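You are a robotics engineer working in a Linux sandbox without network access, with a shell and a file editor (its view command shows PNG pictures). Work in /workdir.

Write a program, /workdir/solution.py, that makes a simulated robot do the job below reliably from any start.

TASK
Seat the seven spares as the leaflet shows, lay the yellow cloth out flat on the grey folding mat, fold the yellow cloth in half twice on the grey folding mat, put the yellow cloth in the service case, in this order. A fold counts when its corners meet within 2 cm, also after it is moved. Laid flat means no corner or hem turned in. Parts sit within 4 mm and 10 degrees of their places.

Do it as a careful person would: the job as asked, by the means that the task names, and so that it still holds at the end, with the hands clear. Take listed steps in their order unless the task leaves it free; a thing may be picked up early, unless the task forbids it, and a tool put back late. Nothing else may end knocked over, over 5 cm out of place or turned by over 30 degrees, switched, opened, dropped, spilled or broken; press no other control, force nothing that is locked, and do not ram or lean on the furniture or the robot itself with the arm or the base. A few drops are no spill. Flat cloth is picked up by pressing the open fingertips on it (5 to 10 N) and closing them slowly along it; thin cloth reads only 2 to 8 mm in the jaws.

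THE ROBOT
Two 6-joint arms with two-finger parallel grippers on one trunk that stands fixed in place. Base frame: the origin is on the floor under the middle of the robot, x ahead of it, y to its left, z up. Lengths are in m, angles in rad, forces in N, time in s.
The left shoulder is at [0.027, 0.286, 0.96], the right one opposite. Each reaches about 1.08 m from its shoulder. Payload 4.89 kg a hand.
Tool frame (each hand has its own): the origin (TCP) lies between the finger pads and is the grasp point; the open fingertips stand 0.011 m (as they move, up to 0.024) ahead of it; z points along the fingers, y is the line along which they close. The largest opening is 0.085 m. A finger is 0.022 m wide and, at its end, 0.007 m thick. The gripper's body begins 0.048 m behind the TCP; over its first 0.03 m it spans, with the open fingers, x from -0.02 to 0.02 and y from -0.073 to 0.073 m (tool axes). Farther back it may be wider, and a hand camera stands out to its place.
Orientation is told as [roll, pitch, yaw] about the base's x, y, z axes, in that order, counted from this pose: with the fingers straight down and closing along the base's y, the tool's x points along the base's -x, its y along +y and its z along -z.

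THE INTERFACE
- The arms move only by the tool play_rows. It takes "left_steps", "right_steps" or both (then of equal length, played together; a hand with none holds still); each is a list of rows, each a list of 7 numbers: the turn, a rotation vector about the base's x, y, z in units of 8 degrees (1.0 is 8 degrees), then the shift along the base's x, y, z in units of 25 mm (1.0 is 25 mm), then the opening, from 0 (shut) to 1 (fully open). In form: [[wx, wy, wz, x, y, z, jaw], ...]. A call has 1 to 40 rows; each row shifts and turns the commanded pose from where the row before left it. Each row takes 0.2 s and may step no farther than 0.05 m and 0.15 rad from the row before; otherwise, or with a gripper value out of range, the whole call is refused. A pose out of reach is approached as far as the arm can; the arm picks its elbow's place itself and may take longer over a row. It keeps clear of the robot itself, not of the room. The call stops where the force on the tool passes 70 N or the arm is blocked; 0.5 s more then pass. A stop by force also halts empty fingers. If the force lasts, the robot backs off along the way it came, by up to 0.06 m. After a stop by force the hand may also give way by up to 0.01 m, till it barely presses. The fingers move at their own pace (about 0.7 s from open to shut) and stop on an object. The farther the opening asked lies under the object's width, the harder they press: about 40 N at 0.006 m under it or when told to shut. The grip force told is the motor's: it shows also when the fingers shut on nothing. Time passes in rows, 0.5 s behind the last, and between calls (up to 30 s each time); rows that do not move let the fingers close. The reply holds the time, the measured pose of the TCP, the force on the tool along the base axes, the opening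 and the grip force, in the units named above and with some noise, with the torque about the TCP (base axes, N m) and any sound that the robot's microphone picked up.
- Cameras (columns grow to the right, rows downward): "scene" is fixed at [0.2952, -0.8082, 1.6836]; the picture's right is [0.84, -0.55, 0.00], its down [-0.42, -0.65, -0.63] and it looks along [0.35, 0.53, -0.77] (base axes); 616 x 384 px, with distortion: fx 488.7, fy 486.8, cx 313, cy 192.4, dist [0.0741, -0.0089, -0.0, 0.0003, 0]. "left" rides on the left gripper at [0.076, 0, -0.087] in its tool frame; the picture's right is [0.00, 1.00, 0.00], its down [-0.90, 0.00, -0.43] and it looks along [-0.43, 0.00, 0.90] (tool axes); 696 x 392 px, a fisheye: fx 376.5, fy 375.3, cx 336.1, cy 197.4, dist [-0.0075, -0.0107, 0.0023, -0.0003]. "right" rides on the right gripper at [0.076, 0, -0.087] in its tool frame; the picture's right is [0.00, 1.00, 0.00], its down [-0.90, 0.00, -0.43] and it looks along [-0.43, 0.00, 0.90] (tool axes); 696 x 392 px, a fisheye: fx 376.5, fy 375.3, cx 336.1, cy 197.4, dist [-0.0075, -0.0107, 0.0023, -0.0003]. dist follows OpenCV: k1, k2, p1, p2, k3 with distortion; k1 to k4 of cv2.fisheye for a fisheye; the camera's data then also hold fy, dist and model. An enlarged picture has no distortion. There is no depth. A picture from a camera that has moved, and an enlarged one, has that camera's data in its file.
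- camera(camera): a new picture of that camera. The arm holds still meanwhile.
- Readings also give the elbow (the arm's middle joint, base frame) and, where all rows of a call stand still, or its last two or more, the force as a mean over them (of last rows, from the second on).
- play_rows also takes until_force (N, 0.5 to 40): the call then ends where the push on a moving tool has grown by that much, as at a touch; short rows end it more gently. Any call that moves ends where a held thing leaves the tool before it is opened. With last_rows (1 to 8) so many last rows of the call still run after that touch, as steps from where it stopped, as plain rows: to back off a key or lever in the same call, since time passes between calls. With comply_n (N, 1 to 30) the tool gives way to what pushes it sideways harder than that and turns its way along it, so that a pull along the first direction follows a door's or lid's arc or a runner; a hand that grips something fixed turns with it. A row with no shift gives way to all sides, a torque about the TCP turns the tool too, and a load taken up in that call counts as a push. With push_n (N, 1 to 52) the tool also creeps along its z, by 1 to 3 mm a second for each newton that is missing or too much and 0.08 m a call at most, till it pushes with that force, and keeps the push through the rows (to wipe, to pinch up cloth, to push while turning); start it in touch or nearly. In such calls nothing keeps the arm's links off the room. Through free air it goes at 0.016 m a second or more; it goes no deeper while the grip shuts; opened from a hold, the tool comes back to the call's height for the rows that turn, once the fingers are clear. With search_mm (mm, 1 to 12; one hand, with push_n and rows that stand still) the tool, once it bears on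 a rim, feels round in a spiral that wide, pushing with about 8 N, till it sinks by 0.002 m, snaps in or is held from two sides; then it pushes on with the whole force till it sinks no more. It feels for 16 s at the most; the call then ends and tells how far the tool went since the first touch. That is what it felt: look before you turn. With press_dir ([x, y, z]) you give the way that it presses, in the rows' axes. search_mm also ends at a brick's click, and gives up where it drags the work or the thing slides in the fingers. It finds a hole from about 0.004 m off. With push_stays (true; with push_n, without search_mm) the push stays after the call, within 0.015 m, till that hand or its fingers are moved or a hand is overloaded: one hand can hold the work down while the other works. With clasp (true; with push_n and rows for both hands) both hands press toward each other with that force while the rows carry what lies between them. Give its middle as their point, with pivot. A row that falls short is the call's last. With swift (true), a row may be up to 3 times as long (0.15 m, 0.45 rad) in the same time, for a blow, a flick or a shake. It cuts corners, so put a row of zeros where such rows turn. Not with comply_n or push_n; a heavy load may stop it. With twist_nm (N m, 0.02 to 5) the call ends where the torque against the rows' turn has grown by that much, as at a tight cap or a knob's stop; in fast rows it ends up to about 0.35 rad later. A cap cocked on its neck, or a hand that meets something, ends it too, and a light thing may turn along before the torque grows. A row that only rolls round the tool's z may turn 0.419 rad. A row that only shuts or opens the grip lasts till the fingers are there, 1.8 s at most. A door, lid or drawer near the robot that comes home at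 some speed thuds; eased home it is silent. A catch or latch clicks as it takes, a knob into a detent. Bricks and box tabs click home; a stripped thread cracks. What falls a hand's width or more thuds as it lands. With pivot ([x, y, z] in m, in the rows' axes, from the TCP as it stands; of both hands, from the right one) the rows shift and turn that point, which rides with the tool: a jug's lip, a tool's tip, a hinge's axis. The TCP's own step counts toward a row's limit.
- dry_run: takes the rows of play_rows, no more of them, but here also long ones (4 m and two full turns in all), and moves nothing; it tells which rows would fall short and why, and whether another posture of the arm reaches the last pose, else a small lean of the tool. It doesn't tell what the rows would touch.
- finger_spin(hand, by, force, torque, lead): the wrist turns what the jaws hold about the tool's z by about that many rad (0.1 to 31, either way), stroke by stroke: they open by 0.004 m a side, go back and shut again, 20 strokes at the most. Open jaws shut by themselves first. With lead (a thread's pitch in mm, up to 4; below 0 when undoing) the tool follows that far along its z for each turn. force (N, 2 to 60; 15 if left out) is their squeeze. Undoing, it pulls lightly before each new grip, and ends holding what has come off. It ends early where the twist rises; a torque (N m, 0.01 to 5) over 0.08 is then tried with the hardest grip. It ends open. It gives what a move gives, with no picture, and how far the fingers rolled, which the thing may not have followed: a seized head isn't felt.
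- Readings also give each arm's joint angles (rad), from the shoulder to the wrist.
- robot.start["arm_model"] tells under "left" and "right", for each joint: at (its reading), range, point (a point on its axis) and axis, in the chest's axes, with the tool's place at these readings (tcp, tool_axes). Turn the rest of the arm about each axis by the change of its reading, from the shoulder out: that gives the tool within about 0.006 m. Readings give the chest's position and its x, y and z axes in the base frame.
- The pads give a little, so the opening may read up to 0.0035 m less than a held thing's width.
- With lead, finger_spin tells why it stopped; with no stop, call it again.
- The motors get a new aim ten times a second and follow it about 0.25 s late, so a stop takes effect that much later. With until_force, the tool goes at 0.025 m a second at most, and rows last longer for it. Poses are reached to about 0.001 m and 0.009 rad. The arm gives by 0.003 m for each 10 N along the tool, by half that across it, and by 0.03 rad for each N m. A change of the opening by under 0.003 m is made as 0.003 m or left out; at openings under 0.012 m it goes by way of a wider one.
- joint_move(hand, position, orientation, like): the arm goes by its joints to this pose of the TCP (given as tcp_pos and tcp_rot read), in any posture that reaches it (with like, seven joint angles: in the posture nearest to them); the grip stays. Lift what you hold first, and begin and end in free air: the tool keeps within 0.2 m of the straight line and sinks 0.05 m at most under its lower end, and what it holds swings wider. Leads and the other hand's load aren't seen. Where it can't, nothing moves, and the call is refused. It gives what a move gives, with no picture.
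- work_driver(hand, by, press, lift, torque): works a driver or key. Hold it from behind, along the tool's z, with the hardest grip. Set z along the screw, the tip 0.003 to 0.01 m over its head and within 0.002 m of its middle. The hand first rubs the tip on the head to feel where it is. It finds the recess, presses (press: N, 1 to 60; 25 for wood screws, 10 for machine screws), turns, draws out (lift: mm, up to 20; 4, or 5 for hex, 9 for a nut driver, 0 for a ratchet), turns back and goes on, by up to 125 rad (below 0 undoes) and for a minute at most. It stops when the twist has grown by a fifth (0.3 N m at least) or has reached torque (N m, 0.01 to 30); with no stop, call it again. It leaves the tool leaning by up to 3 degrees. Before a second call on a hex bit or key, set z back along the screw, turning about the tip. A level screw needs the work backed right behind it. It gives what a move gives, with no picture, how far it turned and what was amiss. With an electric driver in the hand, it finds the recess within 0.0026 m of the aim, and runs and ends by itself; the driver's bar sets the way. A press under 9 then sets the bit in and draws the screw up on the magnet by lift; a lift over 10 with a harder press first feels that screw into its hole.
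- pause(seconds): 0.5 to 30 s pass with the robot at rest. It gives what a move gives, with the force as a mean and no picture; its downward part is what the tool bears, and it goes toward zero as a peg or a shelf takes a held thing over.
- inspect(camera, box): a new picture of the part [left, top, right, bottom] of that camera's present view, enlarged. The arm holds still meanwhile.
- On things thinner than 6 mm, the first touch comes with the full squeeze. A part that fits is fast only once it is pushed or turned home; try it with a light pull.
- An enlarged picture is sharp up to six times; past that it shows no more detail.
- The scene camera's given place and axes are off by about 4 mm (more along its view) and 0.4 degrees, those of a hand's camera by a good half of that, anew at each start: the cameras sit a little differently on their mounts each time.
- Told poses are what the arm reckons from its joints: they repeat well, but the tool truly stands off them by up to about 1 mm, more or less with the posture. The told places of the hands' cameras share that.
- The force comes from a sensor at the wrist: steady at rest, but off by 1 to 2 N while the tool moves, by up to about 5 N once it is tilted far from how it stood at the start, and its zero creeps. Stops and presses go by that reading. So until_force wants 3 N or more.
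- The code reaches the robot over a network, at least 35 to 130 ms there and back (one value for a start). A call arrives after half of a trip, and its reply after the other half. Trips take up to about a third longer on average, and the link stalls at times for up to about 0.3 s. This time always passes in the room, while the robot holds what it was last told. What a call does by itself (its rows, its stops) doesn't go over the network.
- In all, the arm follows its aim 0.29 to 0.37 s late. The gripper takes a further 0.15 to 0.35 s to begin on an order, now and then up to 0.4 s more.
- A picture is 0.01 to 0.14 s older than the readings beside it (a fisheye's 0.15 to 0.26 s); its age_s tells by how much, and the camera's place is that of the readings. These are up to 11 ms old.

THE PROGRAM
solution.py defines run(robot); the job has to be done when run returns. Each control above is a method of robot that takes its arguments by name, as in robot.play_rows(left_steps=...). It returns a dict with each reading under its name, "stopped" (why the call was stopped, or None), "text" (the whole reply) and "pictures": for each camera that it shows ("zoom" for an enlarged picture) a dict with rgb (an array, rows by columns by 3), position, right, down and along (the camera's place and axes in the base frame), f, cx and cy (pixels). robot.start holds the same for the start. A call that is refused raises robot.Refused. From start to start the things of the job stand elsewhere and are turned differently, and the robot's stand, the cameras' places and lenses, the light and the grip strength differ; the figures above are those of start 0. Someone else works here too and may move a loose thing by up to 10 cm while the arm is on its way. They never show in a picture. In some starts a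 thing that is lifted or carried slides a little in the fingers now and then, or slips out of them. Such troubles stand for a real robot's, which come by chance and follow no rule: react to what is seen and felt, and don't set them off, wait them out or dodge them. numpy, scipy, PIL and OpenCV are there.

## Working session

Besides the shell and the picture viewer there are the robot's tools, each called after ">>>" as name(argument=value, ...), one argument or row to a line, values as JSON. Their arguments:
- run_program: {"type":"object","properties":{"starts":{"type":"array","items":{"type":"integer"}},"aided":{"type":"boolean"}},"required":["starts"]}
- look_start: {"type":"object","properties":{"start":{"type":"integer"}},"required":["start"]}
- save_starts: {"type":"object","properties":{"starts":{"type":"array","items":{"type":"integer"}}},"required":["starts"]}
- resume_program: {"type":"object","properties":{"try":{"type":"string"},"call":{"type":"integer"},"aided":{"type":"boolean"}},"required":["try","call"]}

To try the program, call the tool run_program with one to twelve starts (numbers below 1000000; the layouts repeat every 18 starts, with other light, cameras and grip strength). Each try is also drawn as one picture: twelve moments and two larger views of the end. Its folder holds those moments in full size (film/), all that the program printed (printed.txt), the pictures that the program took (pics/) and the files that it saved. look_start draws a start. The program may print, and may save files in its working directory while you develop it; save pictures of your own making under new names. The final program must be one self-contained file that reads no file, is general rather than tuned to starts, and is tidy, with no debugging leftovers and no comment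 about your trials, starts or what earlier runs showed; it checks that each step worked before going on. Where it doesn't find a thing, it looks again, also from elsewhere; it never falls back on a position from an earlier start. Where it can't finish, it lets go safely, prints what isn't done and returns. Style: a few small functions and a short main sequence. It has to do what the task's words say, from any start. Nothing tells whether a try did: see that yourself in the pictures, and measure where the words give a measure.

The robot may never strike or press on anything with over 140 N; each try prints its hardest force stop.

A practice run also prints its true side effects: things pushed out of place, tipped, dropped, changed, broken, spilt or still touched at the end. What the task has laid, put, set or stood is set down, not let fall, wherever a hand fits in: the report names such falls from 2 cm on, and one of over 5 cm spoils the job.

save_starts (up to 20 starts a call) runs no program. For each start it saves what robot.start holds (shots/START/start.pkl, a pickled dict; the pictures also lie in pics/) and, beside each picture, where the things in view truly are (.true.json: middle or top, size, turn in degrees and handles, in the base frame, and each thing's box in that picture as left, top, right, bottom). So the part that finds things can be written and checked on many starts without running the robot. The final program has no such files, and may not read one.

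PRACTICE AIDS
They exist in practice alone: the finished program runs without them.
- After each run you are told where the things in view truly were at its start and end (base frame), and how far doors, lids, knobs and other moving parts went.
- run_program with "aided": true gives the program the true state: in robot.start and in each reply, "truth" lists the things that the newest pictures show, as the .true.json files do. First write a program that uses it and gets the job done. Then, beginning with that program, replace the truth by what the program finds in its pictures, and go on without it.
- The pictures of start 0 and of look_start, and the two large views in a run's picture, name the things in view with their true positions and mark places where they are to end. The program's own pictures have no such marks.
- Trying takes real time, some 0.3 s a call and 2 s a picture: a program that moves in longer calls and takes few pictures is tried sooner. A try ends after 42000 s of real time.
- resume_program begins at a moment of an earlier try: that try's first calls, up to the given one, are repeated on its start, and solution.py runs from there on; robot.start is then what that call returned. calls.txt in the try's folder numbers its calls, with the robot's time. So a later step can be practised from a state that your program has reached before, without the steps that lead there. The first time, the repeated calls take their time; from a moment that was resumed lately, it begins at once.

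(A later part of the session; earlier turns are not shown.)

```bash
cd /workdir; cat src/f_fold.py; cat src/m_cloth.py; cat src/x_v.py
```

```text
# ---------------------------------------------------------------- folding and stowing the cloth

RIDGE = 0.042


def straddle(grips, z, **leg):
    """A leg with the fingers open to both sides of each tip."""
    return fingers(grips, -RIDGE / 2, z, RIDGE, **leg)


def land(arms, grips, sweep=0):
    """Set the fingertips down on the grips; they come in from inside, along the hands' x, to sweep a curled hem outward."""
    def at(back, z, **leg):
        middle = np.mean([tip.at for tip, *_ in grips.values()], 0)
        return straddle({hand: (tip._replace(at=tip.at + back * unit(middle - tip.at)), *rest) for hand, (tip, *rest) in grips.items()}, z, **leg)

    arms.move(at(sweep, 0.022, step=0.015), at(sweep, 0.012, n=2), at(0.2 * sweep, 0.005, n=4), at(0, 0.004, n=1))


def gather(arms, grips, sweep=0):
    """Pinch up a ridge of flat cloth between the fingers; tells whether all hands hold one."""
    for _ in range(3):
        empty = {hand: grip for hand, grip in grips.items() if not has_cloth(arms, hand)}
        if not hover(arms, straddle(empty, 0.004)):
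            return False
        land(arms, empty, sweep)
        if SNAP > 1: [snap(arms, h, np.r_[g[0].at, 0.75], 0.06, 'land') for h, g in empty.items()]  #D
        close_along(arms, empty, each(empty, 7, w=0.014))
        arms.move(fingers(empty, 0, 0.02, n=3))
        arms.say('gathered', *empty)  #D
        if SNAP > 1: [snap(arms, h, np.r_[g[0].at, 0.76], 0.06, 'got') for h, g in empty.items()]  #D
        if has_cloth(arms, *grips):
            return True
    return False


def left_behind(arms, hand, tip, depth):
    """How much of the mat is still covered, down to a depth inside the edge that a hand has lifted."""
    pic, pose = arms.look(hand, np.r_[tip.at, CLOTH_TOP], 0.06), np.r_[tip.at, heading(tip.out)]
    places = placed(np.dstack(np.mgrid[-depth:-0.001:0.001, -0.01:0.01:0.001]), pose)
    cv2.imwrite('sv_%03d_behind.jpg' % arms.n, pic['rgb'][::-1, ::-1, ::-1]); log('   behind %.2f' % (paint(sample(pic, places, CLOTH_TOP), 'yellow') > 0.5).mean()); truth_gaps(arms); pickle.dump((pic, tip.at, tip.out), open('bh_%03d.pkl' % arms.n, 'wb'))  #D
    return (paint(sample(pic, places, CLOTH_TOP), 'yellow') > 0.5).mean()


def gather_hems(arms, tip):
    """Gather both hems of the doubled cloth in the left hand; gives its grip or None. The upper layer would slide on the
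    lower one, so the fingertips push it back, then rock onto their outer edges and drag the strip that they have bared."""
    def grip(inside, pitch=0):
        at = tip.at - (inside + 0.011 * along(pitch)[0]) * tip.out
        return {'left': (Tip(at, turned(tip.out, 90)), heading(tip.out) - 180, pitch)}

    for overhang in P.over, P.over + 0.003, P.over - 0.003:
        tip = hover(arms, straddle(grip(-overhang), 0.004)) and edge_near(arms, 'left', tip, lowest=True)
        if not tip:
            return None
        land(arms, grip(-overhang))
        for _ in range(2):
            arms.move(each(['left'], 3), straddle(grip(P.inside), 0.003, n=5), each(['left'], 2), push_n=4)
            arms.say('slid', 'left')  #D
            tip = edge_near(arms, 'left', tip, lowest=True) or tip
        held = grip(P.inside, P.pitch)
        arms.move(straddle(held, 0.002, n=8), each(['left'], 2), push_n=4)
        if SNAP: arms.say('rocked', 'left'); snap(arms, 'left', np.r_[tip.at - 0.01 * tip.out, 0.75], 0.05, 'on')  #D
        close_along(arms, held, each(held, 7, w=0.014))
        arms.move(fingers(held, 0, 0.02, n=3))
        arms.say('hems', 'left')  #D
        if has_cloth(arms, 'left') and left_behind(arms, 'left', tip, 0.008) < 0.6:
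            return held['left']
        arms.move(fingers(held, 0, 0.004, n=4))
        arms.move(each(held, 3), each(held, 7, w=RIDGE + 0.01), each(held, 3), push_n=4)
    return None


def drape(arms, scene, grips, slack):
    """Lift the cloth by the ridge that both hands hold, so that its halves hang together, and draw it down toward the robot."""
    span = grips['left'][0].at - grips['right'][0].at
    start, turn = grips['right'][0].at + span / 2, heading(span) - 90
    end = scene.mat[:2] + np.clip([0.48 - scene.mat[0], 0.3 * (0.11 - scene.mat[1])], [-0.155, -0.02], [-0.04, 0.02])
    run_up = min(0.28, scene.mat[0] + 0.15 - end[0])

    def line(part, middle):
        return {hand: (Tip(middle + SIDE[hand] * (norm(span) - slack) / 2 * along(90 + part * turn), along(180 + part * turn)),
                       yaw - (1 - part) * turn, *pitch) for hand, (_, yaw, *pitch) in grips.items()}

    arms.move(fingers(line(1, start), 0, 0.04), fingers(line(1, start), 0, 0.15), step=0.015)
    arms.say('up', *HANDS)  #D
    arms.move(*[fingers(line(part, end + [run_up, 0] + part * (start - end - [run_up, 0])), 0, 0.15, 0, P.slant * (1 - part))
                for part in (0.75, 0.5, 0.25, 0)], step=0.02)
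    if has_cloth(arms, *HANDS):
        if SNAP: sideview(arms, np.r_[end + [run_up, 0], 0.82], 'hang', 0.15)  #D
        crease = line(0, end)
        path = (run_up - 0.02, 0.135, P.slant), (0.6 * run_up, 0.105, P.slant), (0.1, 0.072, P.slant), (0.055, 0.04, 32), (0.023, 0.014, 45)
        arms.move(*[fingers(crease, inside, z, 0, slant) for inside, z, slant in path], step=0.015)
        arms.say('draped', *HANDS)  #D
        arms.move(fingers(crease, 0.023, 0.014, 0.04, 45, n=4), each(HANDS, 5), fingers(crease, -0.014, 0.014, 0.04, 45, n=5),
                  each(HANDS, 3), each(HANDS, 3, by=[0, 0, 0.04]))


def fold_once(arms, scene, cloth):
    """Fold the flat cloth along its middle line from far to near."""
    near_right, far_right, far_left, near_left = corners_of(cloth)
    far, near = (far_right + far_left) / 2, (near_right + near_left) / 2
    yaw = heading(far - near)
    pitch = lean('left', np.r_[hem_at(far, near, 0.5 - P.span).at, MAT_TOP + 0.06], yaw, level=True)[0]
    grips = {hand: (hem_at(far, near, 0.5 - P.span * side), yaw, pitch) for hand, side in SIDE.items()}
    if gather(arms, grips, P.sweep):
        drape(arms, scene, grips, P.slack1)


def fold_again(arms, scene, cloth):
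    """Fold the doubled cloth along the line from the middle of its hems to the middle of its crease."""
    near_right, far_right, far_left, near_left = corners_of(cloth)
    hems, crease = (far_right + far_left) / 2, (near_right + near_left) / 2
    out = unit(hems - crease)
    grips = dict(left=gather_hems(arms, Tip(hems, out)), right=(Tip(crease + 0.013 * out, turned(out, 90)), heading(out), 15))
    if grips['left'] and gather(arms, grips):
        drape(arms, scene, grips, P.slack2)
ROUNDS = 1; SNAP = 1; FORCE = 1; P = SimpleNamespace(press=1, redo=0, tall=0.008, narrow=0.015, bite=0.045, thick=0.0078, span=0.46, sweep=0.015, raised=0.005, slant=25, pitch=23, over=0.009, inside=0.003, slack1=0, slack2=0.006)  #D


def settle(arms, scene, cloth):
    """Uncurl the free corners of the folded cloth if they stand up; gives the cloth as it then lies."""
    for _ in range(2):
        for grip, height in visit(arms, scene, [tip for tip in corner_tips(arms, scene, cloth)[2:3] if tip.flaw > P.tall]):
            uncurl(arms, grip, height - 0.003, 0.004)
            cloth = find_cloth(arms, scene, cloth.outline.mean(0))
            log('FIX', arms.n, round(arms.reading['clock'])); truth_gaps(arms); close_up(arms, cloth, [2], 'fix')  #D
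            break
        else:
            break
    return cloth


def stow(arms, scene, cloth):
    """Pinch all layers at the first crease, draw the folded cloth over the case's wall and lay it in the large compartment."""
    stand_by(arms, 'left', scene)
    scene.case = find_case(arms, scene.filled, scene.case)
    tip = hem_at(*corners_of(cloth)[:2], 0.5)
    hems = {'right': (tip, heading(tip.out) + 90)}
    goal = {'right': (Tip(placed([-0.057, -0.04], scene.case), along(scene.case[2] - 90)), scene.case[2])}
    if clearance(tip.at - 0.02 * tip.out, hems['right'][1], 0.05, MAT_TOP, scene) < 0.005 or not pinch(arms, hems, P.bite, P.thick, P.narrow):
        return
    arms.move(fingers(hems, 0.06, 0.06, step=0.01), fingers(goal, 0.06, 0.06, step=0.015))
    arms.move(fingers(goal, 0.008, 0.035), step=0.01)
    arms.move(fingers(goal, 0, 0.011), step=0.005, until_force=5)
    arms.say('stowed', 'right')  #D
    arms.move(fingers(goal, -0.022, 0.013, 0.026, n=4), each(goal, 4), each(goal, 4, by=[0, 0, 0.07]))


def has_shape(cloth, across, deep):
    """Whether the cloth covers just the rectangle that it should: layers that are out of line stand out of it."""
    misses = sides_of(corners_of(cloth)) - [deep, across, deep, across]
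    log('   SHAPE', (misses * 1000).round(1), 'fill %.3f' % (cloth.area * CLOTH ** 2 / (across * deep)))  #D
    return -0.012 < misses.min() and misses.max() < 0.012 and cloth.area * CLOTH ** 2 > 0.92 * across * deep


def folds_seen(cloth, scene):
    """How often the cloth lies neatly folded: 0, 1 or 2 times on the mat, 3 for twice in the case; None if in no such way."""
    if cloth.area < 0.4 and abs(local(cloth.outline, scene.case) + [0.059, 0]).max() < 0.095:
        return 3 if has_shape(cloth, 0.14, 0.14) else None
    if not in_place(cloth, scene):
        return None
    if cloth.area < 0.4:
        return 2 if has_shape(cloth, 0.14, 0.14) else None
    if cloth.area < 0.7:
        return 1 if has_shape(cloth, 0.277, 0.139) else None
    return 0 if lies_flat(cloth, scene) else None


def pack_cloth(arms, scene):
    """Flatten, fold twice and stow the cloth. A step that changed nothing is repeated; after one that spoilt it, all begins anew."""
    at = placed([0, 0.28], scene.mat)
    for _ in range(ROUNDS + (P.redo > 0)):
        cloth, stage = flatten(arms, scene, at), 0
        log('FLAT', arms.n, round(arms.reading['clock'])); truth_gaps(arms)  #D
        for _ in range(7):
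            (fold_once, fold_again, stow)[stage](arms, scene, cloth)
            release(arms)
            cloth = find_cloth(arms, scene, placed(*[([-0.07, 0], scene.mat), ([-0.07, -0.07], scene.mat), ([-0.059, 0], scene.case)][stage]))
            seen, at = folds_seen(cloth, scene), cloth.outline.mean(0)
            log(('FOLD1', 'FOLD2', 'STOW')[stage], seen, arms.n, round(arms.reading['clock'])); truth_gaps(arms)  #D
            if SNAP: sideview(arms, np.r_[at, 0.75], 'f%d' % stage, 0.15 if stage == 0 else 0.1)  #D
            close_up(arms, cloth, [1, 2] if stage == 0 else [2], 'c%d' % stage)  #D
            if seen is None and cloth.area < (0.62, 0.34, 0)[stage] and FORCE: seen = stage + 1  #D
            if seen == 2 and stage == 1: cloth = settle(arms, scene, cloth)  #D
            if seen == P.redo > 0: P.redo = 0; CAP[0] = 900; break  #D
            if seen not in (stage, stage + 1):
                break
            if seen == 3:
                return
            stage = seen
    raise Unfinished('the cloth could not be folded and stowed')


def truth_gaps(arms):  #D
    for t in arms.thing('yellow cloth'):  #D
        C = np.array(t['own_corners']); P = (0, 1), (2, 3), (1, 2), (3, 0), (0, 2), (1, 3)  #D
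        log('   GAPS', [round(norm(C[i] - C[j]) * 1000) for i, j in P], '2d', [round(norm((C[i] - C[j])[:2]) * 1000) for i, j in P], 'z', ((C[:, 2] - 0.743) * 1000).round(), t['lies_open'])  #D


def close_up(arms, cloth, ks, tag):  #D
    h = 'left' if arms.pos('left')[2] > arms.pos('right')[2] else 'right'  #D
    for k in ks:  #D
        at = corners_of(cloth)[k]; pic = arms.look(h, np.r_[at, 0.748], 0.05)  #D
        pickle.dump((pic, at, corners_of(cloth), arms.thing('yellow cloth')), open('cu_%03d_%s_%d.pkl' % (arms.n, tag, k), 'wb'))  #D


def run(robot):
    arms = Arms(robot)
    try:
        vars(P).update(vars(variant())); CAP[0] = 600
        scene = survey(arms); scene.filled = 7
        pickle.dump((scene.mat, scene.leaflet, scene.case, arms.mount), open('scene.pkl', 'wb'))
        pack_cloth(arms, scene)
    except Unfinished as e:
        print('not done:', e); log('not done', e)
    except Exception:
        import traceback; log(traceback.format_exc()); print('BUG')


def variant():
    import fcntl
    with open('/workdir/queue.txt', 'r+') as f:
        fcntl.flock(f, fcntl.LOCK_EX); lines = f.read().split('\n'); f.seek(0); f.truncate(); f.write('\n'.join(lines[1:]))
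    log('VARIANT', lines[0])
    return SimpleNamespace(**eval('dict(%s)' % lines[0]))


def report(arms, scene, at, tag):
    cloth = find_cloth(arms, scene, at)
    flaws(cloth, 0.012); truth_gaps(arms)
    log(tag, arms.n, round(arms.reading['clock']))
    return cloth


def report_case(arms, scene, tag='STOW'):
    cloth = see_cloth(arms, scene, placed([-0.059, 0], scene.case), 'right', 0.14)
    if cloth: flaws(cloth, 0.012); log('   in case', local(cloth.outline, scene.case).min(0) + [0.059, 0], local(cloth.outline, scene.case).max(0) + [0.059, 0]); truth_gaps(arms)
    log(tag, arms.n, round(arms.reading['clock']))
    sideview(arms, np.r_[placed([-0.059, 0], scene.case), 0.75], 'case', 0.1)
    return cloth
```

```bash
cd /workdir; cat src/a_base.py src/d_see.py
```

```text
"""Pack the service case: seat the seven spares, then flatten the cloth, fold it twice and stow it."""
from collections import namedtuple
from itertools import chain, permutations
from types import SimpleNamespace

import cv2
import numpy as np
from scipy.ndimage import gaussian_filter1d, maximum_filter1d
from scipy.optimize import least_squares
from scipy.spatial.transform import Rotation
import pickle, time  #D
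T0 = time.time()  #D
np.set_printoptions(precision=4, suppress=True, linewidth=200)  #D
def log(*a):  #D
    with open('log.txt', 'a') as f: print(*a, file=f)  #D

HANDS = ('left', 'right')
ARM_ROOT = {'left': np.array([0.06, 0.42, 0.96]), 'right': np.array([0.06, -0.42, 0.96])}
OPEN = 0.085
TABLE = 0.74


class Unfinished(Exception):
    """A step of the job could not be done."""


# ---------------------------------------------------------------- geometry

def wrap(angle, period=360):
    return (angle + period / 2) % period - period / 2


def heading(v):
    return np.degrees(np.arctan2(v[1], v[0]))


def along(degrees):
    return np.array([np.cos(np.radians(degrees)), np.sin(np.radians(degrees))])


def norm(v):
    return np.linalg.norm(v, axis=-1)


def unit(v):
    return np.asarray(v, float) / (norm(v)[..., None] + 1e-12)


def turned(points, degrees):
    c, s = along(degrees)
    return np.asarray(points, float) @ np.array([[c, s], [-s, c]])


def placed(points, pose):
    """Points given in the frame of a thing at pose (x, y, turn), in the base frame."""
    return pose[:2] + turned(points, pose[2])


def local(points, pose):
    """The reverse of placed."""
    return turned(np.asarray(points)[..., :2] - pose[:2], -pose[2])


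def axes(yaw, pitch=0, roll=0):
    """Tool axes; pitch swings the fingers forward and roll to the left, as seen at that yaw."""
    return Rotation.from_euler('yxz', [-pitch, roll, yaw], degrees=True).as_matrix() @ np.diag([-1, 1, -1])


def tip_ahead(opening):
    return np.interp(opening, [0, 0.02, 0.04, 0.06, OPEN], [0.0245, 0.024, 0.022, 0.0185, 0.011])


def reaches(hand, point, yaw, pitch=0, roll=0):
    """Whether the upper arm and forearm can span the way to the wrist in this pose."""
    fingers = axes(yaw, pitch, roll)[:, 2]
    wrist = point - 0.2421 * fingers - ARM_ROOT[hand]
    offset = np.degrees(np.arcsin(min(1, 0.134 / norm(wrist[:2]))))
    ahead = np.r_[along(heading(wrist) + (offset if hand == 'left' else -offset)), 0]
    link = unit(np.cross(fingers, [-ahead[1], ahead[0], 0]))
    span = wrist - 0.1 * link * np.sign(link @ ahead)
    return np.hypot(span @ ahead, span[2]) < 0.797


def lean(hand, point, yaw, level=False):
    """The least (pitch, roll) that brings a point within reach; level keeps both fingertips equally high."""
    way = along(heading(point - ARM_ROOT[hand]) - yaw)
    if level:
        way = np.array([np.sign(way[0]), 0])
    return way * next((tilt for tilt in range(50) if reaches(hand, point, yaw, *way * tilt)), 50)


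# ---------------------------------------------------------------- the robot

class Arms:
    """Moves and looks. A goal holds any of: p (place), by (shift), yaw, tilt (pitch, roll), w (opening)."""

    def __init__(self, robot):
        self.robot, self.reading = robot, robot.start
        if 'left_tcp_pos' not in self.reading: self.reading = robot.pause(seconds=0.5)  #D
        self.jaw = {hand: OPEN for hand in HANDS}
        self.jaw = {h: min(OPEN, self.width(h)) if self.width(h) > 0.012 else 0. for h in HANDS}  #D
        self.lens = {hand: robot.camera(camera=hand)['pictures'][hand] for hand in HANDS}
        self.mount = {hand: np.zeros(6) for hand in HANDS}
        self.n = 2; self.truth = None  #D

    def pos(self, hand):
        return np.array(self.reading[hand + '_tcp_pos'])

    def angles(self, hand):
        pitch, roll, yaw = Rotation.from_euler('xyz', self.reading[hand + '_tcp_rot']).as_euler('yxz', degrees=True)
        middle = -35 if hand == 'left' else 35
        return np.array([middle + wrap(yaw - middle), -pitch, roll])

    def width(self, hand):
        return self.reading[hand + '_width']

    def say(s, tag, *hs):  #D
        for h in hs: log('%3d %4.0fs(%4.0f) %-8s %-5s p=%s a=%s w=%.4f F=%s g=%.0f' % (s.n, s.reading['clock'], time.time() - T0, tag, h, s.pos(h), s.angles(h).round(), s.width(h), np.array(s.reading[h + '_ft_force']), s.reading[h + '_finger_force']))  #D
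    def thing(s, name):  #D
        return [t for t in s.truth or [] if name in t['name']]  #D
    def rows(self, legs, step):
        """Rows for the legs, each a dict of goals by hand, and where they end."""
        now = {hand: np.r_[self.pos(hand), self.angles(hand), self.jaw[hand]]
               for hand in HANDS if any(hand in leg for leg in legs)}
        rows = {hand: [] for hand in now}
        for leg in legs:
            then = {}
            for hand, old in now.items():
                goal = leg.get(hand, {})
                point = goal.get('p', old[:3]) + np.array(goal.get('by', (0, 0, 0)))
                yaw = goal.get('yaw', old[3])
                tilt = goal.get('tilt', lean(hand, point, yaw) if 'p' in goal else old[4:6])
                then[hand] = np.r_[point, yaw, tilt, goal.get('w', old[6])]
            count = leg.get('n') or int(max(max(norm((then[h] - now[h])[:3]) / leg.get('step', step),
                                                norm((then[h] - now[h])[3:6]) / 7.5) for h in now)) + 1
            for hand in now:
                path = np.linspace(now[hand], then[hand], count + 1)
                for a, b in zip(path, path[1:]):
                    turn = Rotation.from_matrix(axes(*b[3:6]) @ axes(*a[3:6]).T).as_rotvec(degrees=True)
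                    opening = b[6] if 'n' in leg else then[hand][6]
                    rows[hand].append(np.r_[turn / 8, (b - a)[:3] / 0.025, np.clip(opening / OPEN, 0, 1)].tolist())
            now = then
        return rows, now

    def move(self, *legs, step=0.045, **options):
        """Play the legs; tells whether every hand got to its goal."""
        rows, end = self.rows(legs, step)
        for first in range(0, len(next(iter(rows.values()))), 40):
            steps = {hand + '_steps': rows[hand][first:first + 40] for hand in rows}
            self.reading = self.robot.play_rows(**steps, **options)
            self.n += 1  #D
            if self.reading['stopped']:
                if 'as much as was asked' not in self.reading['stopped']: log('  STOPPED', self.n, self.reading['stopped'])  #D
                break
        self.jaw.update({hand: end[hand][6] for hand in end})
        for h in end:  #D
            if norm(end[h][:3] - self.pos(h)) > 0.008 and not options: log('  SHORT', self.n, h, end[h], self.pos(h), self.angles(h), [l for l in self.reading['text'].split('\n') if not l.startswith(('left_', 'right_', 'chest', 'clock'))])  #D
        if 'sound' in self.reading['text'] or 'hear' in self.reading['text']: log('  SOUND', self.n, [l for l in self.reading['text'].split('\n') if 'sound' in l or 'hear' in l])  #D
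        return not self.reading['stopped'] and all(norm(end[hand][:3] - self.pos(hand)) < 0.006 for hand in end)

    def go(self, hand, *goals, **options):
        return self.move(*[{hand: goal} for goal in goals], **options)

    def park(self, hand):
        """Lift a hand and draw it back to its own side."""
        here = self.pos(hand)
        self.go(hand, dict(p=[*here[:2], max(here[2], TABLE + 0.2)]),
                dict(p=[0.38, 0.58 if hand == 'left' else -0.58, TABLE + 0.42], yaw=0))

    def look(self, hand, at=None, radius=None):
        """A still picture from a hand: its whole view, or enlarged round a point."""
        self.reading = self.robot.pause(seconds=0.5)
        if at is None:
            reply = self.robot.camera(camera=hand)
            self.n += 2; self.truth = reply.get('truth')  #D
            return trued(reply['pictures'][hand], self.mount[hand])
        frame = axes(*self.angles(hand))
        right, down, ahead = np.array([[0, 1, 0], [-0.9, 0, -0.43], [-0.43, 0, 0.9]]) @ frame.T
        view = dict(self.lens[hand], position=self.pos(hand) + frame @ [0.076, 0, -0.087],
                    right=right, down=down, along=ahead)
        rim = project(view, [np.add(at, [*radius * along(a), 0]) for a in range(0, 360, 30)])
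        low = np.clip(rim.min(0), 0, [636, 332])
        high = np.clip(rim.max(0), low + 60, [696, 392])
        reply = self.robot.inspect(camera=hand, box=[int(v) for v in (*low, *high)])
        self.n += 2; self.truth = reply.get('truth')  #D
        return trued(reply['pictures']['zoom'], self.mount[hand])

    def view(self, hand, at, radius, height, yaw=0, pitch=0, back=0.03):
        """Bring a hand as nearly over a point as it reaches, height above the table, and look at the point."""
        point = np.r_[at[:2] - along(yaw) * (back + height * np.tan(np.radians(pitch))), TABLE + height]
        while not reaches(hand, point, yaw, *lean(hand, point, yaw).clip(-10, 10) + [pitch, 0]):
            point[:2] -= 0.005 * unit(point[:2] - ARM_ROOT[hand][:2])
        tilt = (pitch, 0) if reaches(hand, point, yaw, pitch) else lean(hand, point, yaw).clip(-10, 10) + [pitch, 0]
        here = self.pos(hand)
        rise = [dict(p=[*here[:2], min(point[2], TABLE + 0.16)])] if here[2] < min(point[2], TABLE + 0.14) - 0.005 else []
        self.go(hand, *rise, dict(p=point, yaw=yaw, tilt=tilt))
        return self.look(hand, at, radius)


# ---------------------------------------------------------------- seeing the cloth

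CLOTH, CLOTH_TOP = 0.273, MAT_TOP + 0.002
SIDE = {'left': 1, 'right': -1}
Tip = namedtuple('Tip', 'at out flaw index', defaults=(0, 0))
Cloth = namedtuple('Cloth', 'outline area tips pic')


def cross(a, b):
    return a[..., 0] * b[..., 1] - a[..., 1] * b[..., 0]


def fit_line(points):
    """A point on the best line, its direction from the first point to the last, and the largest miss."""
    middle = points.mean(0)
    way = np.linalg.svd(points - middle, full_matrices=False)[2][0]
    return middle, way * np.sign(way @ (points[-1] - points[0])), abs(cross(points - middle, way)).max()


def meet(a, b):
    return a[0] + a[1] * cross(b[0] - a[0], b[1]) / (cross(a[1], b[1]) + 1e-9)


def tips_of(outline):
    """The outline's sharp turns; the flaw tells how unlike a true corner each one looks."""
    before, after = outline - np.roll(outline, 12, 0), np.roll(outline, -12, 0) - outline
    turn = np.arctan2(cross(before, after), (before * after).sum(1))
    tips = []
    for i in np.flatnonzero((turn > 0.6) & (turn == maximum_filter1d(turn, 25, mode='wrap'))):
        a, b = (fit_line(outline.take(i + way * np.arange(4, 24), 0, mode='wrap')) for way in (-1, 1))
        angle = np.degrees(np.arccos(np.clip(a[1] @ b[1], -1, 1)))
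        flaw = max(0, (angle - 98) / 10, (75 - angle) / 40) + norm(meet(a, b) - outline[i]) / 0.004 + max(a[2], b[2]) / 0.003
        tips.append(Tip(outline[i], -unit(a[1] + b[1]), min(flaw, 9), i))
    return tips


def trace(pic, mid, half, scene, px=0.0006):
    """The largest yellow patch near mid, with its outline anticlockwise in 1 mm steps; None if there is none."""
    places = grid(mid, half, px)
    mask = (paint(blur(sample(pic, places, CLOTH_TOP), 1), 'yellow') > 0.5) & ~off_limits(places, scene)
    _, patches = cv2.connectedComponents(cv2.morphologyEx(np.uint8(mask), cv2.MORPH_CLOSE, np.ones((5, 5))))
    sizes = np.bincount(patches[mask], minlength=1)
    if sizes.max() * px ** 2 < 0.005:
        return None
    border = cv2.findContours(np.uint8(patches == sizes.argmax()), cv2.RETR_EXTERNAL, cv2.CHAIN_APPROX_NONE)[0][0][:, 0]
    points = gaussian_filter1d(places[border[:, 1], border[:, 0]], 1, axis=0, mode='wrap')
    area = cross(points, np.roll(points, -1, 0)).sum() / 2
    points = points[::int(np.sign(area))]
    way = np.r_[0, norm(np.diff(points, axis=0)).cumsum()]
    outline = np.c_[tuple(np.interp(np.arange(0, way[-1], 0.001), way, part) for part in points.T)]
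    return Cloth(outline, abs(area) / CLOTH ** 2, tips_of(outline), pic)


def stand_by(arms, hand, scene):
    """Take an empty hand out of the other's way."""
    here, spot = arms.pos(hand), np.r_[np.maximum(scene.mat[:2] + [-0.15, SIDE[hand] * 0.38], [0.42, -1]), TABLE + 0.26]
    if norm(here - spot) > 0.02:
        arms.go(hand, dict(p=[*here[:2], max(here[2], TABLE + 0.2)]), dict(p=spot, yaw=0))


def see_cloth(arms, scene, at, hand='left', radius=0.24):
    """The cloth from above, the view centred on it; None if it is not near at."""
    for _ in range(3):
        arms.jaw[hand] = OPEN
        cloth = trace(arms.view(hand, np.r_[at[:2], CLOTH_TOP], radius, 0.16 + radius, back=0.33 * radius), at, radius + 0.04, scene)
        if cloth is None:
            return None
        middle = (cloth.outline.min(0) + cloth.outline.max(0)) / 2
        pixels = project(cloth.pic, np.c_[cloth.outline, np.full(len(cloth.outline), CLOTH_TOP)])
        if pixels.min() > 8 and (pixels < np.subtract(cloth.pic['rgb'].shape[1::-1], 8)).all() and norm(middle - at[:2]) < 0.09:
            break
        at = middle
    draw(arms, cloth, middle, hand)  #D
    return cloth


def find_cloth(arms, scene, at):
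    """The cloth near at or anywhere else on the table."""
    places = [at, *placed([[0, 0.28], [0, 0], [0.15, 0.3], [0, -0.3], [0, -0.6], [0, 0.55]], scene.mat)]
    for place in places:
        hand = 'left' if place[1] > scene.mat[1] - 0.2 else 'right'
        stand_by(arms, HANDS[hand == 'left'], scene)
        cloth = see_cloth(arms, scene, place, hand)
        if cloth:
            return cloth
    raise Unfinished('the cloth was not found')


def corners_of(cloth):
    """Where the cloth's four sides would meet: near right, far right, far left, near left."""
    centre, _, turn = cv2.minAreaRect(np.float32(cloth.outline))
    sides = []
    for way in wrap(turn, 90) + np.array([180, -90, 0, 90]):
        out, across = local(cloth.outline, np.r_[centre, way]).T
        on_side = np.flatnonzero((out > 0) & (abs(across) < 0.7 * abs(across).max()))
        sides.append(fit_line(cloth.outline[on_side]))
    return np.array([meet(a, b) for a, b in zip(sides, sides[1:] + sides[:1])])


def hem_at(a, b, part):
    """A place on the side from corner a to the next corner b."""
    return Tip(a + part * (b - a), turned(unit(b - a), -90))


def seams(cloth, px=0.0006):
    """Places inside the outline where an edge that lies on top shows as a line."""
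    places = grid(cloth.outline.mean(0), 0.18, px)
    inside = cv2.fillPoly(np.zeros(places.shape[:2], np.uint8), [np.int32((cloth.outline - places[0, 0])[:, ::-1] / px)], 1)
    depth = cv2.distanceTransform(inside, cv2.DIST_L2, 3) * px
    shade, core = np.log(np.nan_to_num(sample(cloth.pic, places, CLOTH_TOP)[..., :2].mean(-1)) + 10), np.float32(depth > 0.003)
    shade, lines = core * (shade - blur(core * shade, 8) / (blur(core, 8) + 1e-6)), 0
    for turn in range(0, 180, 15):
        u, v = np.moveaxis(turned(np.dstack(np.mgrid[-20:21, -20:21]), turn), -1, 0)
        bell = np.exp(-(u / 10) ** 2 - (v / 1.7) ** 2)
        step, ridge = v * bell, (v ** 2 - np.average(v ** 2, weights=bell)) * bell
        lines = np.maximum(lines, np.hypot(*[cv2.filter2D(shade, -1, kernel / abs(kernel).sum()) for kernel in (step, ridge)]))
    return places[(depth > 0.006) & (lines > 3.5 * np.median(lines[depth > 0.006]))]


def flaws(cloth, limit, marks=()):
    """The corners and hems that are turned in, by the outline and marks inside it; each flaw tells how far in it reaches."""
    corners, points = corners_of(cloth), np.vstack([cloth.outline, *marks])
    outs = turned(unit(np.roll(corners, -1, 0) - corners), -90)
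    depths = ((corners - points[:, None]) * outs).sum(-1)
    size = depths.min(1) * (1 + (np.arange(len(points)) < len(cloth.outline))) * (depths.min(1) < 0.06)
    found = []
    while size.max() > limit:
        k = size.argmax()
        sides = depths[k] < depths[k].min() + 0.025
        found.append(Tip(points[k] + depths[k, sides] @ outs[sides], unit(outs[sides].sum(0)), size[k] * np.sqrt(sides.sum())))
        size[norm(points - points[k]) < 0.05] = 0
    log('   flaws', [(t.at.round(3).tolist(), round(heading(t.out)), round(t.flaw * 1000)) for t in found], 'sides', sides_of(corners).round(4), 'diag', norm(corners[:2] - corners[2:]).round(3))  #D
    return found


def sides_of(corners):
    return norm(corners - np.roll(corners, -1, 0))


def corner_tips(arms, scene, cloth):
    """The tips of the cloth's corners; each one's flaw is its height, from the parallax to a second view."""
    middle = cloth.outline.mean(0)
    other = trace(arms.view('left', np.r_[middle, CLOTH_TOP], 0.24, 0.36, -90, back=0.1), middle, 0.28, scene)
    tips = []
    if other: pickle.dump((cloth.pic, other.pic, arms.thing('yellow cloth')), open('st_%03d.pkl' % arms.n, 'wb'))  #D
    for out in unit(corners_of(cloth) - middle) if other else []:
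        seen = np.array([view.outline[view.outline @ out > (view.outline @ out).max() - 0.0012].mean(0) for view in (cloth, other)])
        eyes = np.array([view.pic['position'] for view in (cloth, other)])
        slopes = (seen - eyes[:, :2]) / (eyes[:, 2:] - CLOTH_TOP)
        height = (seen[0] - seen[1]) @ unit(slopes[0] - slopes[1]) / norm(slopes[0] - slopes[1])
        tips.append(Tip(seen[0] - height * slopes[0], out, height))
    for C in [np.array(t['own_corners']) for t in arms.thing('yellow cloth')]: log('   heights', [(round(t.flaw * 1000), round((C[norm(C[:, :2] - t.at).argmin(), 2] - 0.743) * 1000), round(norm(C[:, :2] - t.at).min() * 1000)) for t in tips])  #D
    return tips


def edge_near(arms, hand, tip, lowest=False):
    """The edge of the cloth's top layer at a tip, or of whichever stands out farthest, from close by; None if there is none."""
    pic, pose = arms.look(hand, np.r_[tip.at, CLOTH_TOP], 0.04), np.r_[tip.at, heading(tip.out)]
    steps = np.dstack(np.mgrid[-0.03:0.02:0.0004, -0.013:0.013:0.0004])
    image = np.nan_to_num(blur(sample(pic, placed(steps, pose), CLOTH_TOP), 1))
    yellow = paint(image, 'yellow') > 0.5
    yellow &= lowest | (image[..., 0] > 0.45 * np.percentile(yellow * image[..., 0], 97))
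    covered = yellow.sum(1) > 3
    ends = [end for end in np.flatnonzero(covered[:-1] & ~covered[1:]) if covered[max(0, end - 9):end].sum() == 9]
    log('   edge', hand, (steps[ends, 0, 0] * 1000).round(1))  #D
    if not ends:
        return None
    last = slice(ends[0] - 9, ends[0])
    edge = (steps[ends[-1], 0, 0], 0) if lowest else (steps[ends[0], 0, 0], steps[last][yellow[last]][:, 1].mean())
    return tip._replace(at=placed(edge, pose))


def draw(arms, cloth, mid, tag):  #D
    im = np.nan_to_num(sample(cloth.pic, grid(mid, 0.21, 0.0006), CLOTH_TOP)).astype(np.uint8)[..., ::-1].copy()  #D
    cr = lambda p: tuple(int(v) for v in ((np.asarray(p)[:2] - mid[:2]) / 0.0006 + 350)[::-1])  #D
    for t in cloth.tips: cv2.circle(im, cr(t.at), 9, (255, 0, 0), 2); cv2.putText(im, '%.1f' % t.flaw, cr(t.at + 0.02 * t.out - [-0.005, 0.015]), 0, 1, (255, 255, 255), 3)  #D
    tr = (arms.thing('yellow cloth') or [None])[0]  #D
    for c in tr['own_corners'] if tr else []: cv2.circle(im, cr(c), 7, (0, 0, 255), -1); cv2.putText(im, '%d' % round((c[2] - 0.743) * 1000), cr(np.add(c, [0.008, 0.005, 0])), 0, 0.9, (0, 0, 255), 2)  #D
    cv2.imwrite('sv_%03d_%s.jpg' % (arms.n, tag), im); pickle.dump((cloth.pic, tr, mid), open('sv_%03d_%s.pkl' % (arms.n, tag), 'wb'))  #D
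    log('   cloth', arms.n, tag, 'area %.2f' % cloth.area, tr and tr['lies_open'], tr and tr['own_corners'])  #D
```

```bash
cd /workdir; grep -n "STOPPED\|SHORT" runs/095_start*/log.txt | cut -c1-260; echo; for s in runs/095_start*; do echo $s; grep "VARIANT\|^FLAT\|^FOLD\|^STOW\|^FIX\|GAPS\|not done\|SHAPE" $s/log.txt | cut -c1-200; done
```

```text
runs/095_start73/log.txt:186:  STOPPED 400 stopped in row 3 (right hand): the held thing left the tool; the commanded pose is now the measured one
runs/095_start73/log.txt:187:  SHORT 400 right [ 0.8471  0.0649  0.8068  0.2636  5.7296 -0.228   0.078 ] [0.8474 0.0649 0.796 ] [0.2865 5.5577 0.    ] ["right joints allow a turn about the tool's z of: [2.618, -3.316]", 'stopped in row 3 (right hand): the held
runs/095_start85/log.txt:20:  SHORT 72 left [   0.7088    0.4712    0.8177 -174.3434    0.        1.4629    0.04  ] [0.7063 0.4576 0.9263] [-159.624     0.1146    1.0313] ['left hand out of reach, approached as far as the arm can: row 24 (row 24: joint 6 at it
runs/095_start85/log.txt:21:  SHORT 72 right [  0.6652   0.2203   0.8177 116.5978   0.      -1.4629   0.04  ] [0.6628 0.2041 0.9101] [111.6122  -0.      -1.2032] ['left hand out of reach, approached as far as the arm can: row 24 (row 24: joint 6 at its end (1 
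runs/095_start85/log.txt:218:  STOPPED 440 stopped in row 3 (left hand): the held thing left the tool; the commanded pose is now the measured one
runs/095_start86/log.txt:13:  STOPPED 58 stopped in row 2 (left hand): the held thing left the tool; the commanded pose is now the measured one
runs/095_start86/log.txt:54:  STOPPED 132 stopped in row 3 (right hand): the held thing left the tool; the commanded pose is now the measured one
runs/095_start89/log.txt:65:  STOPPED 153 stopped in row 5 (left hand): the force on the tool passed its limit at 116 N (the readings are from after the stop); the commanded pose is now the measured one
runs/095_start89/log.txt:66:  STOPPED 154 stopped in row 1 (left hand): the force on the tool passed its limit at 102 N (the readings are from after the stop); the commanded pose is now the measured one
runs/095_start89/log.txt:67:  SHORT 154 left [ 0.3774  0.2515  0.8204 48.8707 -0.2865  0.5157  0.    ] [0.3785 0.2513 0.7684] [48.816   0.      0.1146] ["left joints allow a turn about the tool's z of: [4.014, -2.094]", 'stops so far: 2, the hardest at 116 N',

runs/095_start72
VARIANT redo=2
FLAT 270 534
   GAPS [262, 267, 270, 267, 385, 370] 2d [262, 267, 270, 267, 385, 370] z [5. 0. 1. 0.] 0.97
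   SHAPE [-3.4  2.4  4.1  1.9] fill 1.014
FOLD1 1 284 578
   GAPS [28, 16, 267, 273, 260, 280] 2d [28, 14, 267, 273, 260, 280] z [5. 2. 9. 2.] 0.53
   GAPS [29, 16, 237, 237, 223, 251] 2d [29, 14, 237, 237, 223, 251] z [5. 1. 8. 2.] 0.49
FOLD2 None 319 653
   GAPS [35, 17, 49, 6, 21, 39] 2d [35, 16, 48, 4, 19, 39] z [ 3.  3. 11.  8.] 0.27
not done the cloth could not be laid flat
runs/095_start73
VARIANT redo=2
FLAT 237 477
   GAPS [273, 274, 253, 271, 380, 377] 2d [273, 274, 253, 271, 380, 377] z [1. 3. 0. 0.] 0.98
   SHAPE [-1.1 -0.5  0.6 -1. ] fill 0.996
FOLD1 1 251 524
   GAPS [272, 273, 2, 4, 274, 271] 2d [272, 273, 2, 2, 274, 271] z [ 4. 13. 12.  1.] 0.5
   GAPS [236, 244, 9, 4, 244, 236] 2d [236, 244, 8, 2, 244, 236] z [3. 7. 4. 0.] 0.48
   SHAPE [ 3.4 -0.8 -1.6 -2.5] fill 0.988
FOLD2 2 286 597
   GAPS [15, 5, 18, 7, 9, 19] 2d [12, 2, 18, 7, 6, 18] z [8. 0. 1. 6.] 0.25
not done the cloth could not be laid flat
runs/095_start74
VARIANT narrow=0.015
FLAT 190 386
   GAPS [271, 259, 273, 264, 383, 372] 2d [271, 259, 273, 264, 383, 372] z [ 3.  0.  5. 13.] 0.98
   SHAPE [-1.7 -1.9 -1.7  0.4] fill 0.988
FOLD1 1 204 430
   GAPS [270, 263, 1, 18, 271, 262] 2d [270, 263, 1, 8, 271, 262] z [16.  1.  0.  0.] 0.5
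   GAPS [231, 240, 6, 11, 237, 234] 2d [231, 240, 6, 7, 237, 234] z [9. 1. 0. 0.] 0.47
   SHAPE [ 0.2  2.1  6.1 -4.8] fill 0.998
FOLD2 2 239 511
   GAPS [9, 4, 13, 18, 21, 10] 2d [6, 3, 13, 17, 19, 10] z [ 1.  8. 10.  7.] 0.27
   SHAPE [ 1.9  3.3 16.1 -6.6] fill 1.041
STOW None 263 551
   GAPS [7, 3, 15, 18, 20, 14] 2d [5, 3, 15, 18, 19, 14] z [ 4.  9. 10.  8.] 0.27
not done the cloth could not be folded and stowed
runs/095_start75
VARIANT narrow=0.005
FLAT 269 542
   GAPS [276, 262, 263, 267, 382, 372] 2d [276, 262, 263, 267, 382, 372] z [ 0.  8. 12.  0.] 0.98
   SHAPE [ 1.  -1.1 -1.5  0.8] fill 0.998
FOLD1 1 283 585
   GAPS [275, 267, 18, 6, 272, 270] 2d [274, 267, 5, 6, 272, 269] z [ 0. 17.  0.  0.] 0.5
   GAPS [238, 239, 16, 4, 240, 237] 2d [238, 239, 4, 4, 240, 237] z [ 1. 15.  0.  0.] 0.47
   SHAPE [ 3.1  8.4 -2.4 -4.4] fill 1.004
FOLD2 2 318 662
   GAPS [22, 5, 15, 10, 13, 20] 2d [19, 4, 14, 10, 12, 17] z [13.  2.  9. 13.] 0.26
FIX 331 682
   GAPS [18, 4, 15, 9, 11, 18] 2d [16, 3, 15, 9, 11, 17] z [7. 0. 4. 7.] 0.26
   SHAPE [ 4.2  2.8  2.6 -4.8] fill 1.010
STOW 3 354 721
   GAPS [18, 4, 17, 16, 15, 20] 2d [14, 2, 15, 16, 14, 17] z [13.  2.  9. 12.] 0.26
runs/095_start77
VARIANT narrow=0.015
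not done the cloth could not be laid flat
runs/095_start79
VARIANT narrow=0.005
not done the cloth could not be laid flat
runs/095_start80
VARIANT narrow=0.005
not done the cloth could not be laid flat
runs/095_start81
VARIANT narrow=0.005
FLAT 272 555
   GAPS [275, 266, 268, 267, 384, 378] 2d [275, 266, 268, 267, 383, 378] z [0. 0. 7. 5.] 0.98
   SHAPE [-0.4  1.8 -0.5  4.1] fill 1.007
FOLD1 1 286 605
   GAPS [2, 7, 272, 274, 271, 275] 2d [2, 4, 272, 274, 271, 275] z [7. 6. 0. 6.] 0.51
   GAPS [1, 7, 240, 238, 239, 239] 2d [1, 3, 240, 238, 239, 239] z [7. 6. 0. 6.] 0.48
   SHAPE [ 4.3 12.5  6.7 -4.8] fill 1.046
FOLD2 None 321 680
   GAPS [5, 16, 17, 14, 15, 18] 2d [5, 14, 16, 9, 14, 14] z [11. 11.  6.  0.] 0.27
   SHAPE [ 2.7 15.6  6.6 -6.4] fill 1.053
STOW None 345 727
   GAPS [4, 25, 17, 44, 21, 40] 2d [4, 24, 17, 42, 20, 39] z [16. 14. 12.  4.] 0.27
not done the cloth could not be folded and stowed
runs/095_start85
VARIANT redo=1
FLAT 155 292
   GAPS [263, 271, 268, 272, 384, 376] 2d [263, 271, 268, 272, 384, 376] z [0. 2. 0. 5.] 1.0
   SHAPE [-0.8  0.  -0.2  2.9] fill 1.001
FOLD1 1 169 339
   GAPS [9, 4, 270, 273, 272, 271] 2d [8, 1, 270, 273, 272, 271] z [0. 4. 4. 0.] 0.5
FLAT 446 935
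   GAPS [273, 263, 263, 271, 381, 376] 2d [273, 263, 263, 271, 381, 376] z [4. 5. 7. 4.] 0.98
   SHAPE [-2.5 -1.6  0.7  2.5] fill 0.993
FOLD1 1 459 980
   GAPS [272, 257, 14, 14, 269, 260] 2d [272, 257, 4, 12, 269, 260] z [ 0.  0. 14.  7.] 0.5
   GAPS [246, 225, 15, 16, 239, 232] 2d [246, 225, 7, 14, 239, 232] z [ 0.  0. 13.  7.] 0.48
   SHAPE [ -1.   13.1   5.3 -10.7] fill 1.005
FOLD2 None 494 1055
   GAPS [14, 13, 10, 19, 15, 11] 2d [13, 1, 8, 16, 15, 8] z [ 2.  6.  0. 13.] 0.27
   SHAPE [-5.2  5.5  3.5 -7.6] fill 0.977
STOW 3 518 1103
   GAPS [8, 24, 13, 33, 16, 26] 2d [8, 22, 11, 33, 14, 26] z [ 9.  9.  2. 12.] 0.25
runs/095_start86
VARIANT narrow=0.015
FLAT 199 401
   GAPS [275, 270, 270, 270, 382, 384] 2d [275, 270, 270, 270, 382, 384] z [5. 0. 4. 0.] 0.98
   SHAPE [-1.  -1.   1.5  2.1] fill 1.004
FOLD1 1 213 442
   GAPS [276, 268, 6, 6, 270, 274] 2d [276, 268, 6, 3, 270, 274] z [0. 4. 6. 5.] 0.5
   GAPS [245, 229, 8, 8, 237, 237] 2d [245, 229, 8, 8, 237, 237] z [0. 3. 5. 2.] 0.49
FOLD2 None 248 521
   GAPS [6, 12, 87, 92, 82, 97] 2d [6, 12, 87, 92, 82, 97] z [0. 0. 3. 5.] 0.3
   SHAPE [27.2  3.5  6.4 41.5] fill 1.117
STOW None 272 565
   GAPS [7, 41, 55, 89, 49, 94] 2d [7, 38, 55, 87, 49, 92] z [ 2.  3.  6. 22.] 0.29
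not done the cloth could not be folded and stowed
runs/095_start88
VARIANT narrow=0.005
FLAT 207 451
   GAPS [274, 273, 272, 272, 387, 385] 2d [274, 273, 272, 272, 387, 385] z [5. 3. 6. 7.] 0.97
   SHAPE [-0.1 -0.7 -2.1  2. ] fill 0.997
FOLD1 1 221 492
   GAPS [11, 7, 271, 276, 279, 268] 2d [8, 5, 271, 276, 279, 268] z [1. 8. 7. 2.] 0.51
   GAPS [13, 6, 236, 246, 246, 236] 2d [10, 4, 236, 246, 246, 236] z [0. 8. 7. 2.] 0.48
   SHAPE [ -4.5   9.7 -11.4  -2.4] fill 0.951
FOLD2 2 256 571
   GAPS [14, 8, 14, 20, 20, 18] 2d [11, 8, 11, 20, 20, 15] z [0. 9. 0. 0.] 0.26
   SHAPE [ 3.3 -2.6 -0.8  0. ] fill 0.997
STOW 3 280 612
   GAPS [13, 9, 17, 19, 20, 18] 2d [8, 9, 13, 19, 20, 15] z [ 2. 13.  2.  3.] 0.26
runs/095_start89
VARIANT narrow=0.005
FLAT 160 308
   GAPS [265, 262, 267, 272, 376, 377] 2d [265, 262, 267, 271, 376, 377] z [0. 0. 0. 6.] 0.97
   SHAPE [-2.4 -5.  -0.4  5. ] fill 0.981
FOLD1 1 177 353
   GAPS [5, 25, 270, 266, 265, 271] 2d [5, 25, 270, 266, 265, 271] z [3. 3. 0. 0.] 0.49
   GAPS [4, 31, 223, 237, 219, 241] 2d [4, 31, 223, 237, 219, 241] z [3. 3. 1. 0.] 0.45
   SHAPE [-7.7  1.6 -5.  -8.7] fill 0.917
FOLD2 None 215 431
   GAPS [15, 49, 31, 27, 45, 27] 2d [15, 48, 31, 26, 45, 27] z [6. 3. 7. 0.] 0.25
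STOW None 239 477
   GAPS [11, 27, 13, 29, 21, 32] 2d [11, 27, 13, 29, 21, 32] z [5. 6. 2. 2.] 0.26
not done the cloth could not be folded and stowed
```

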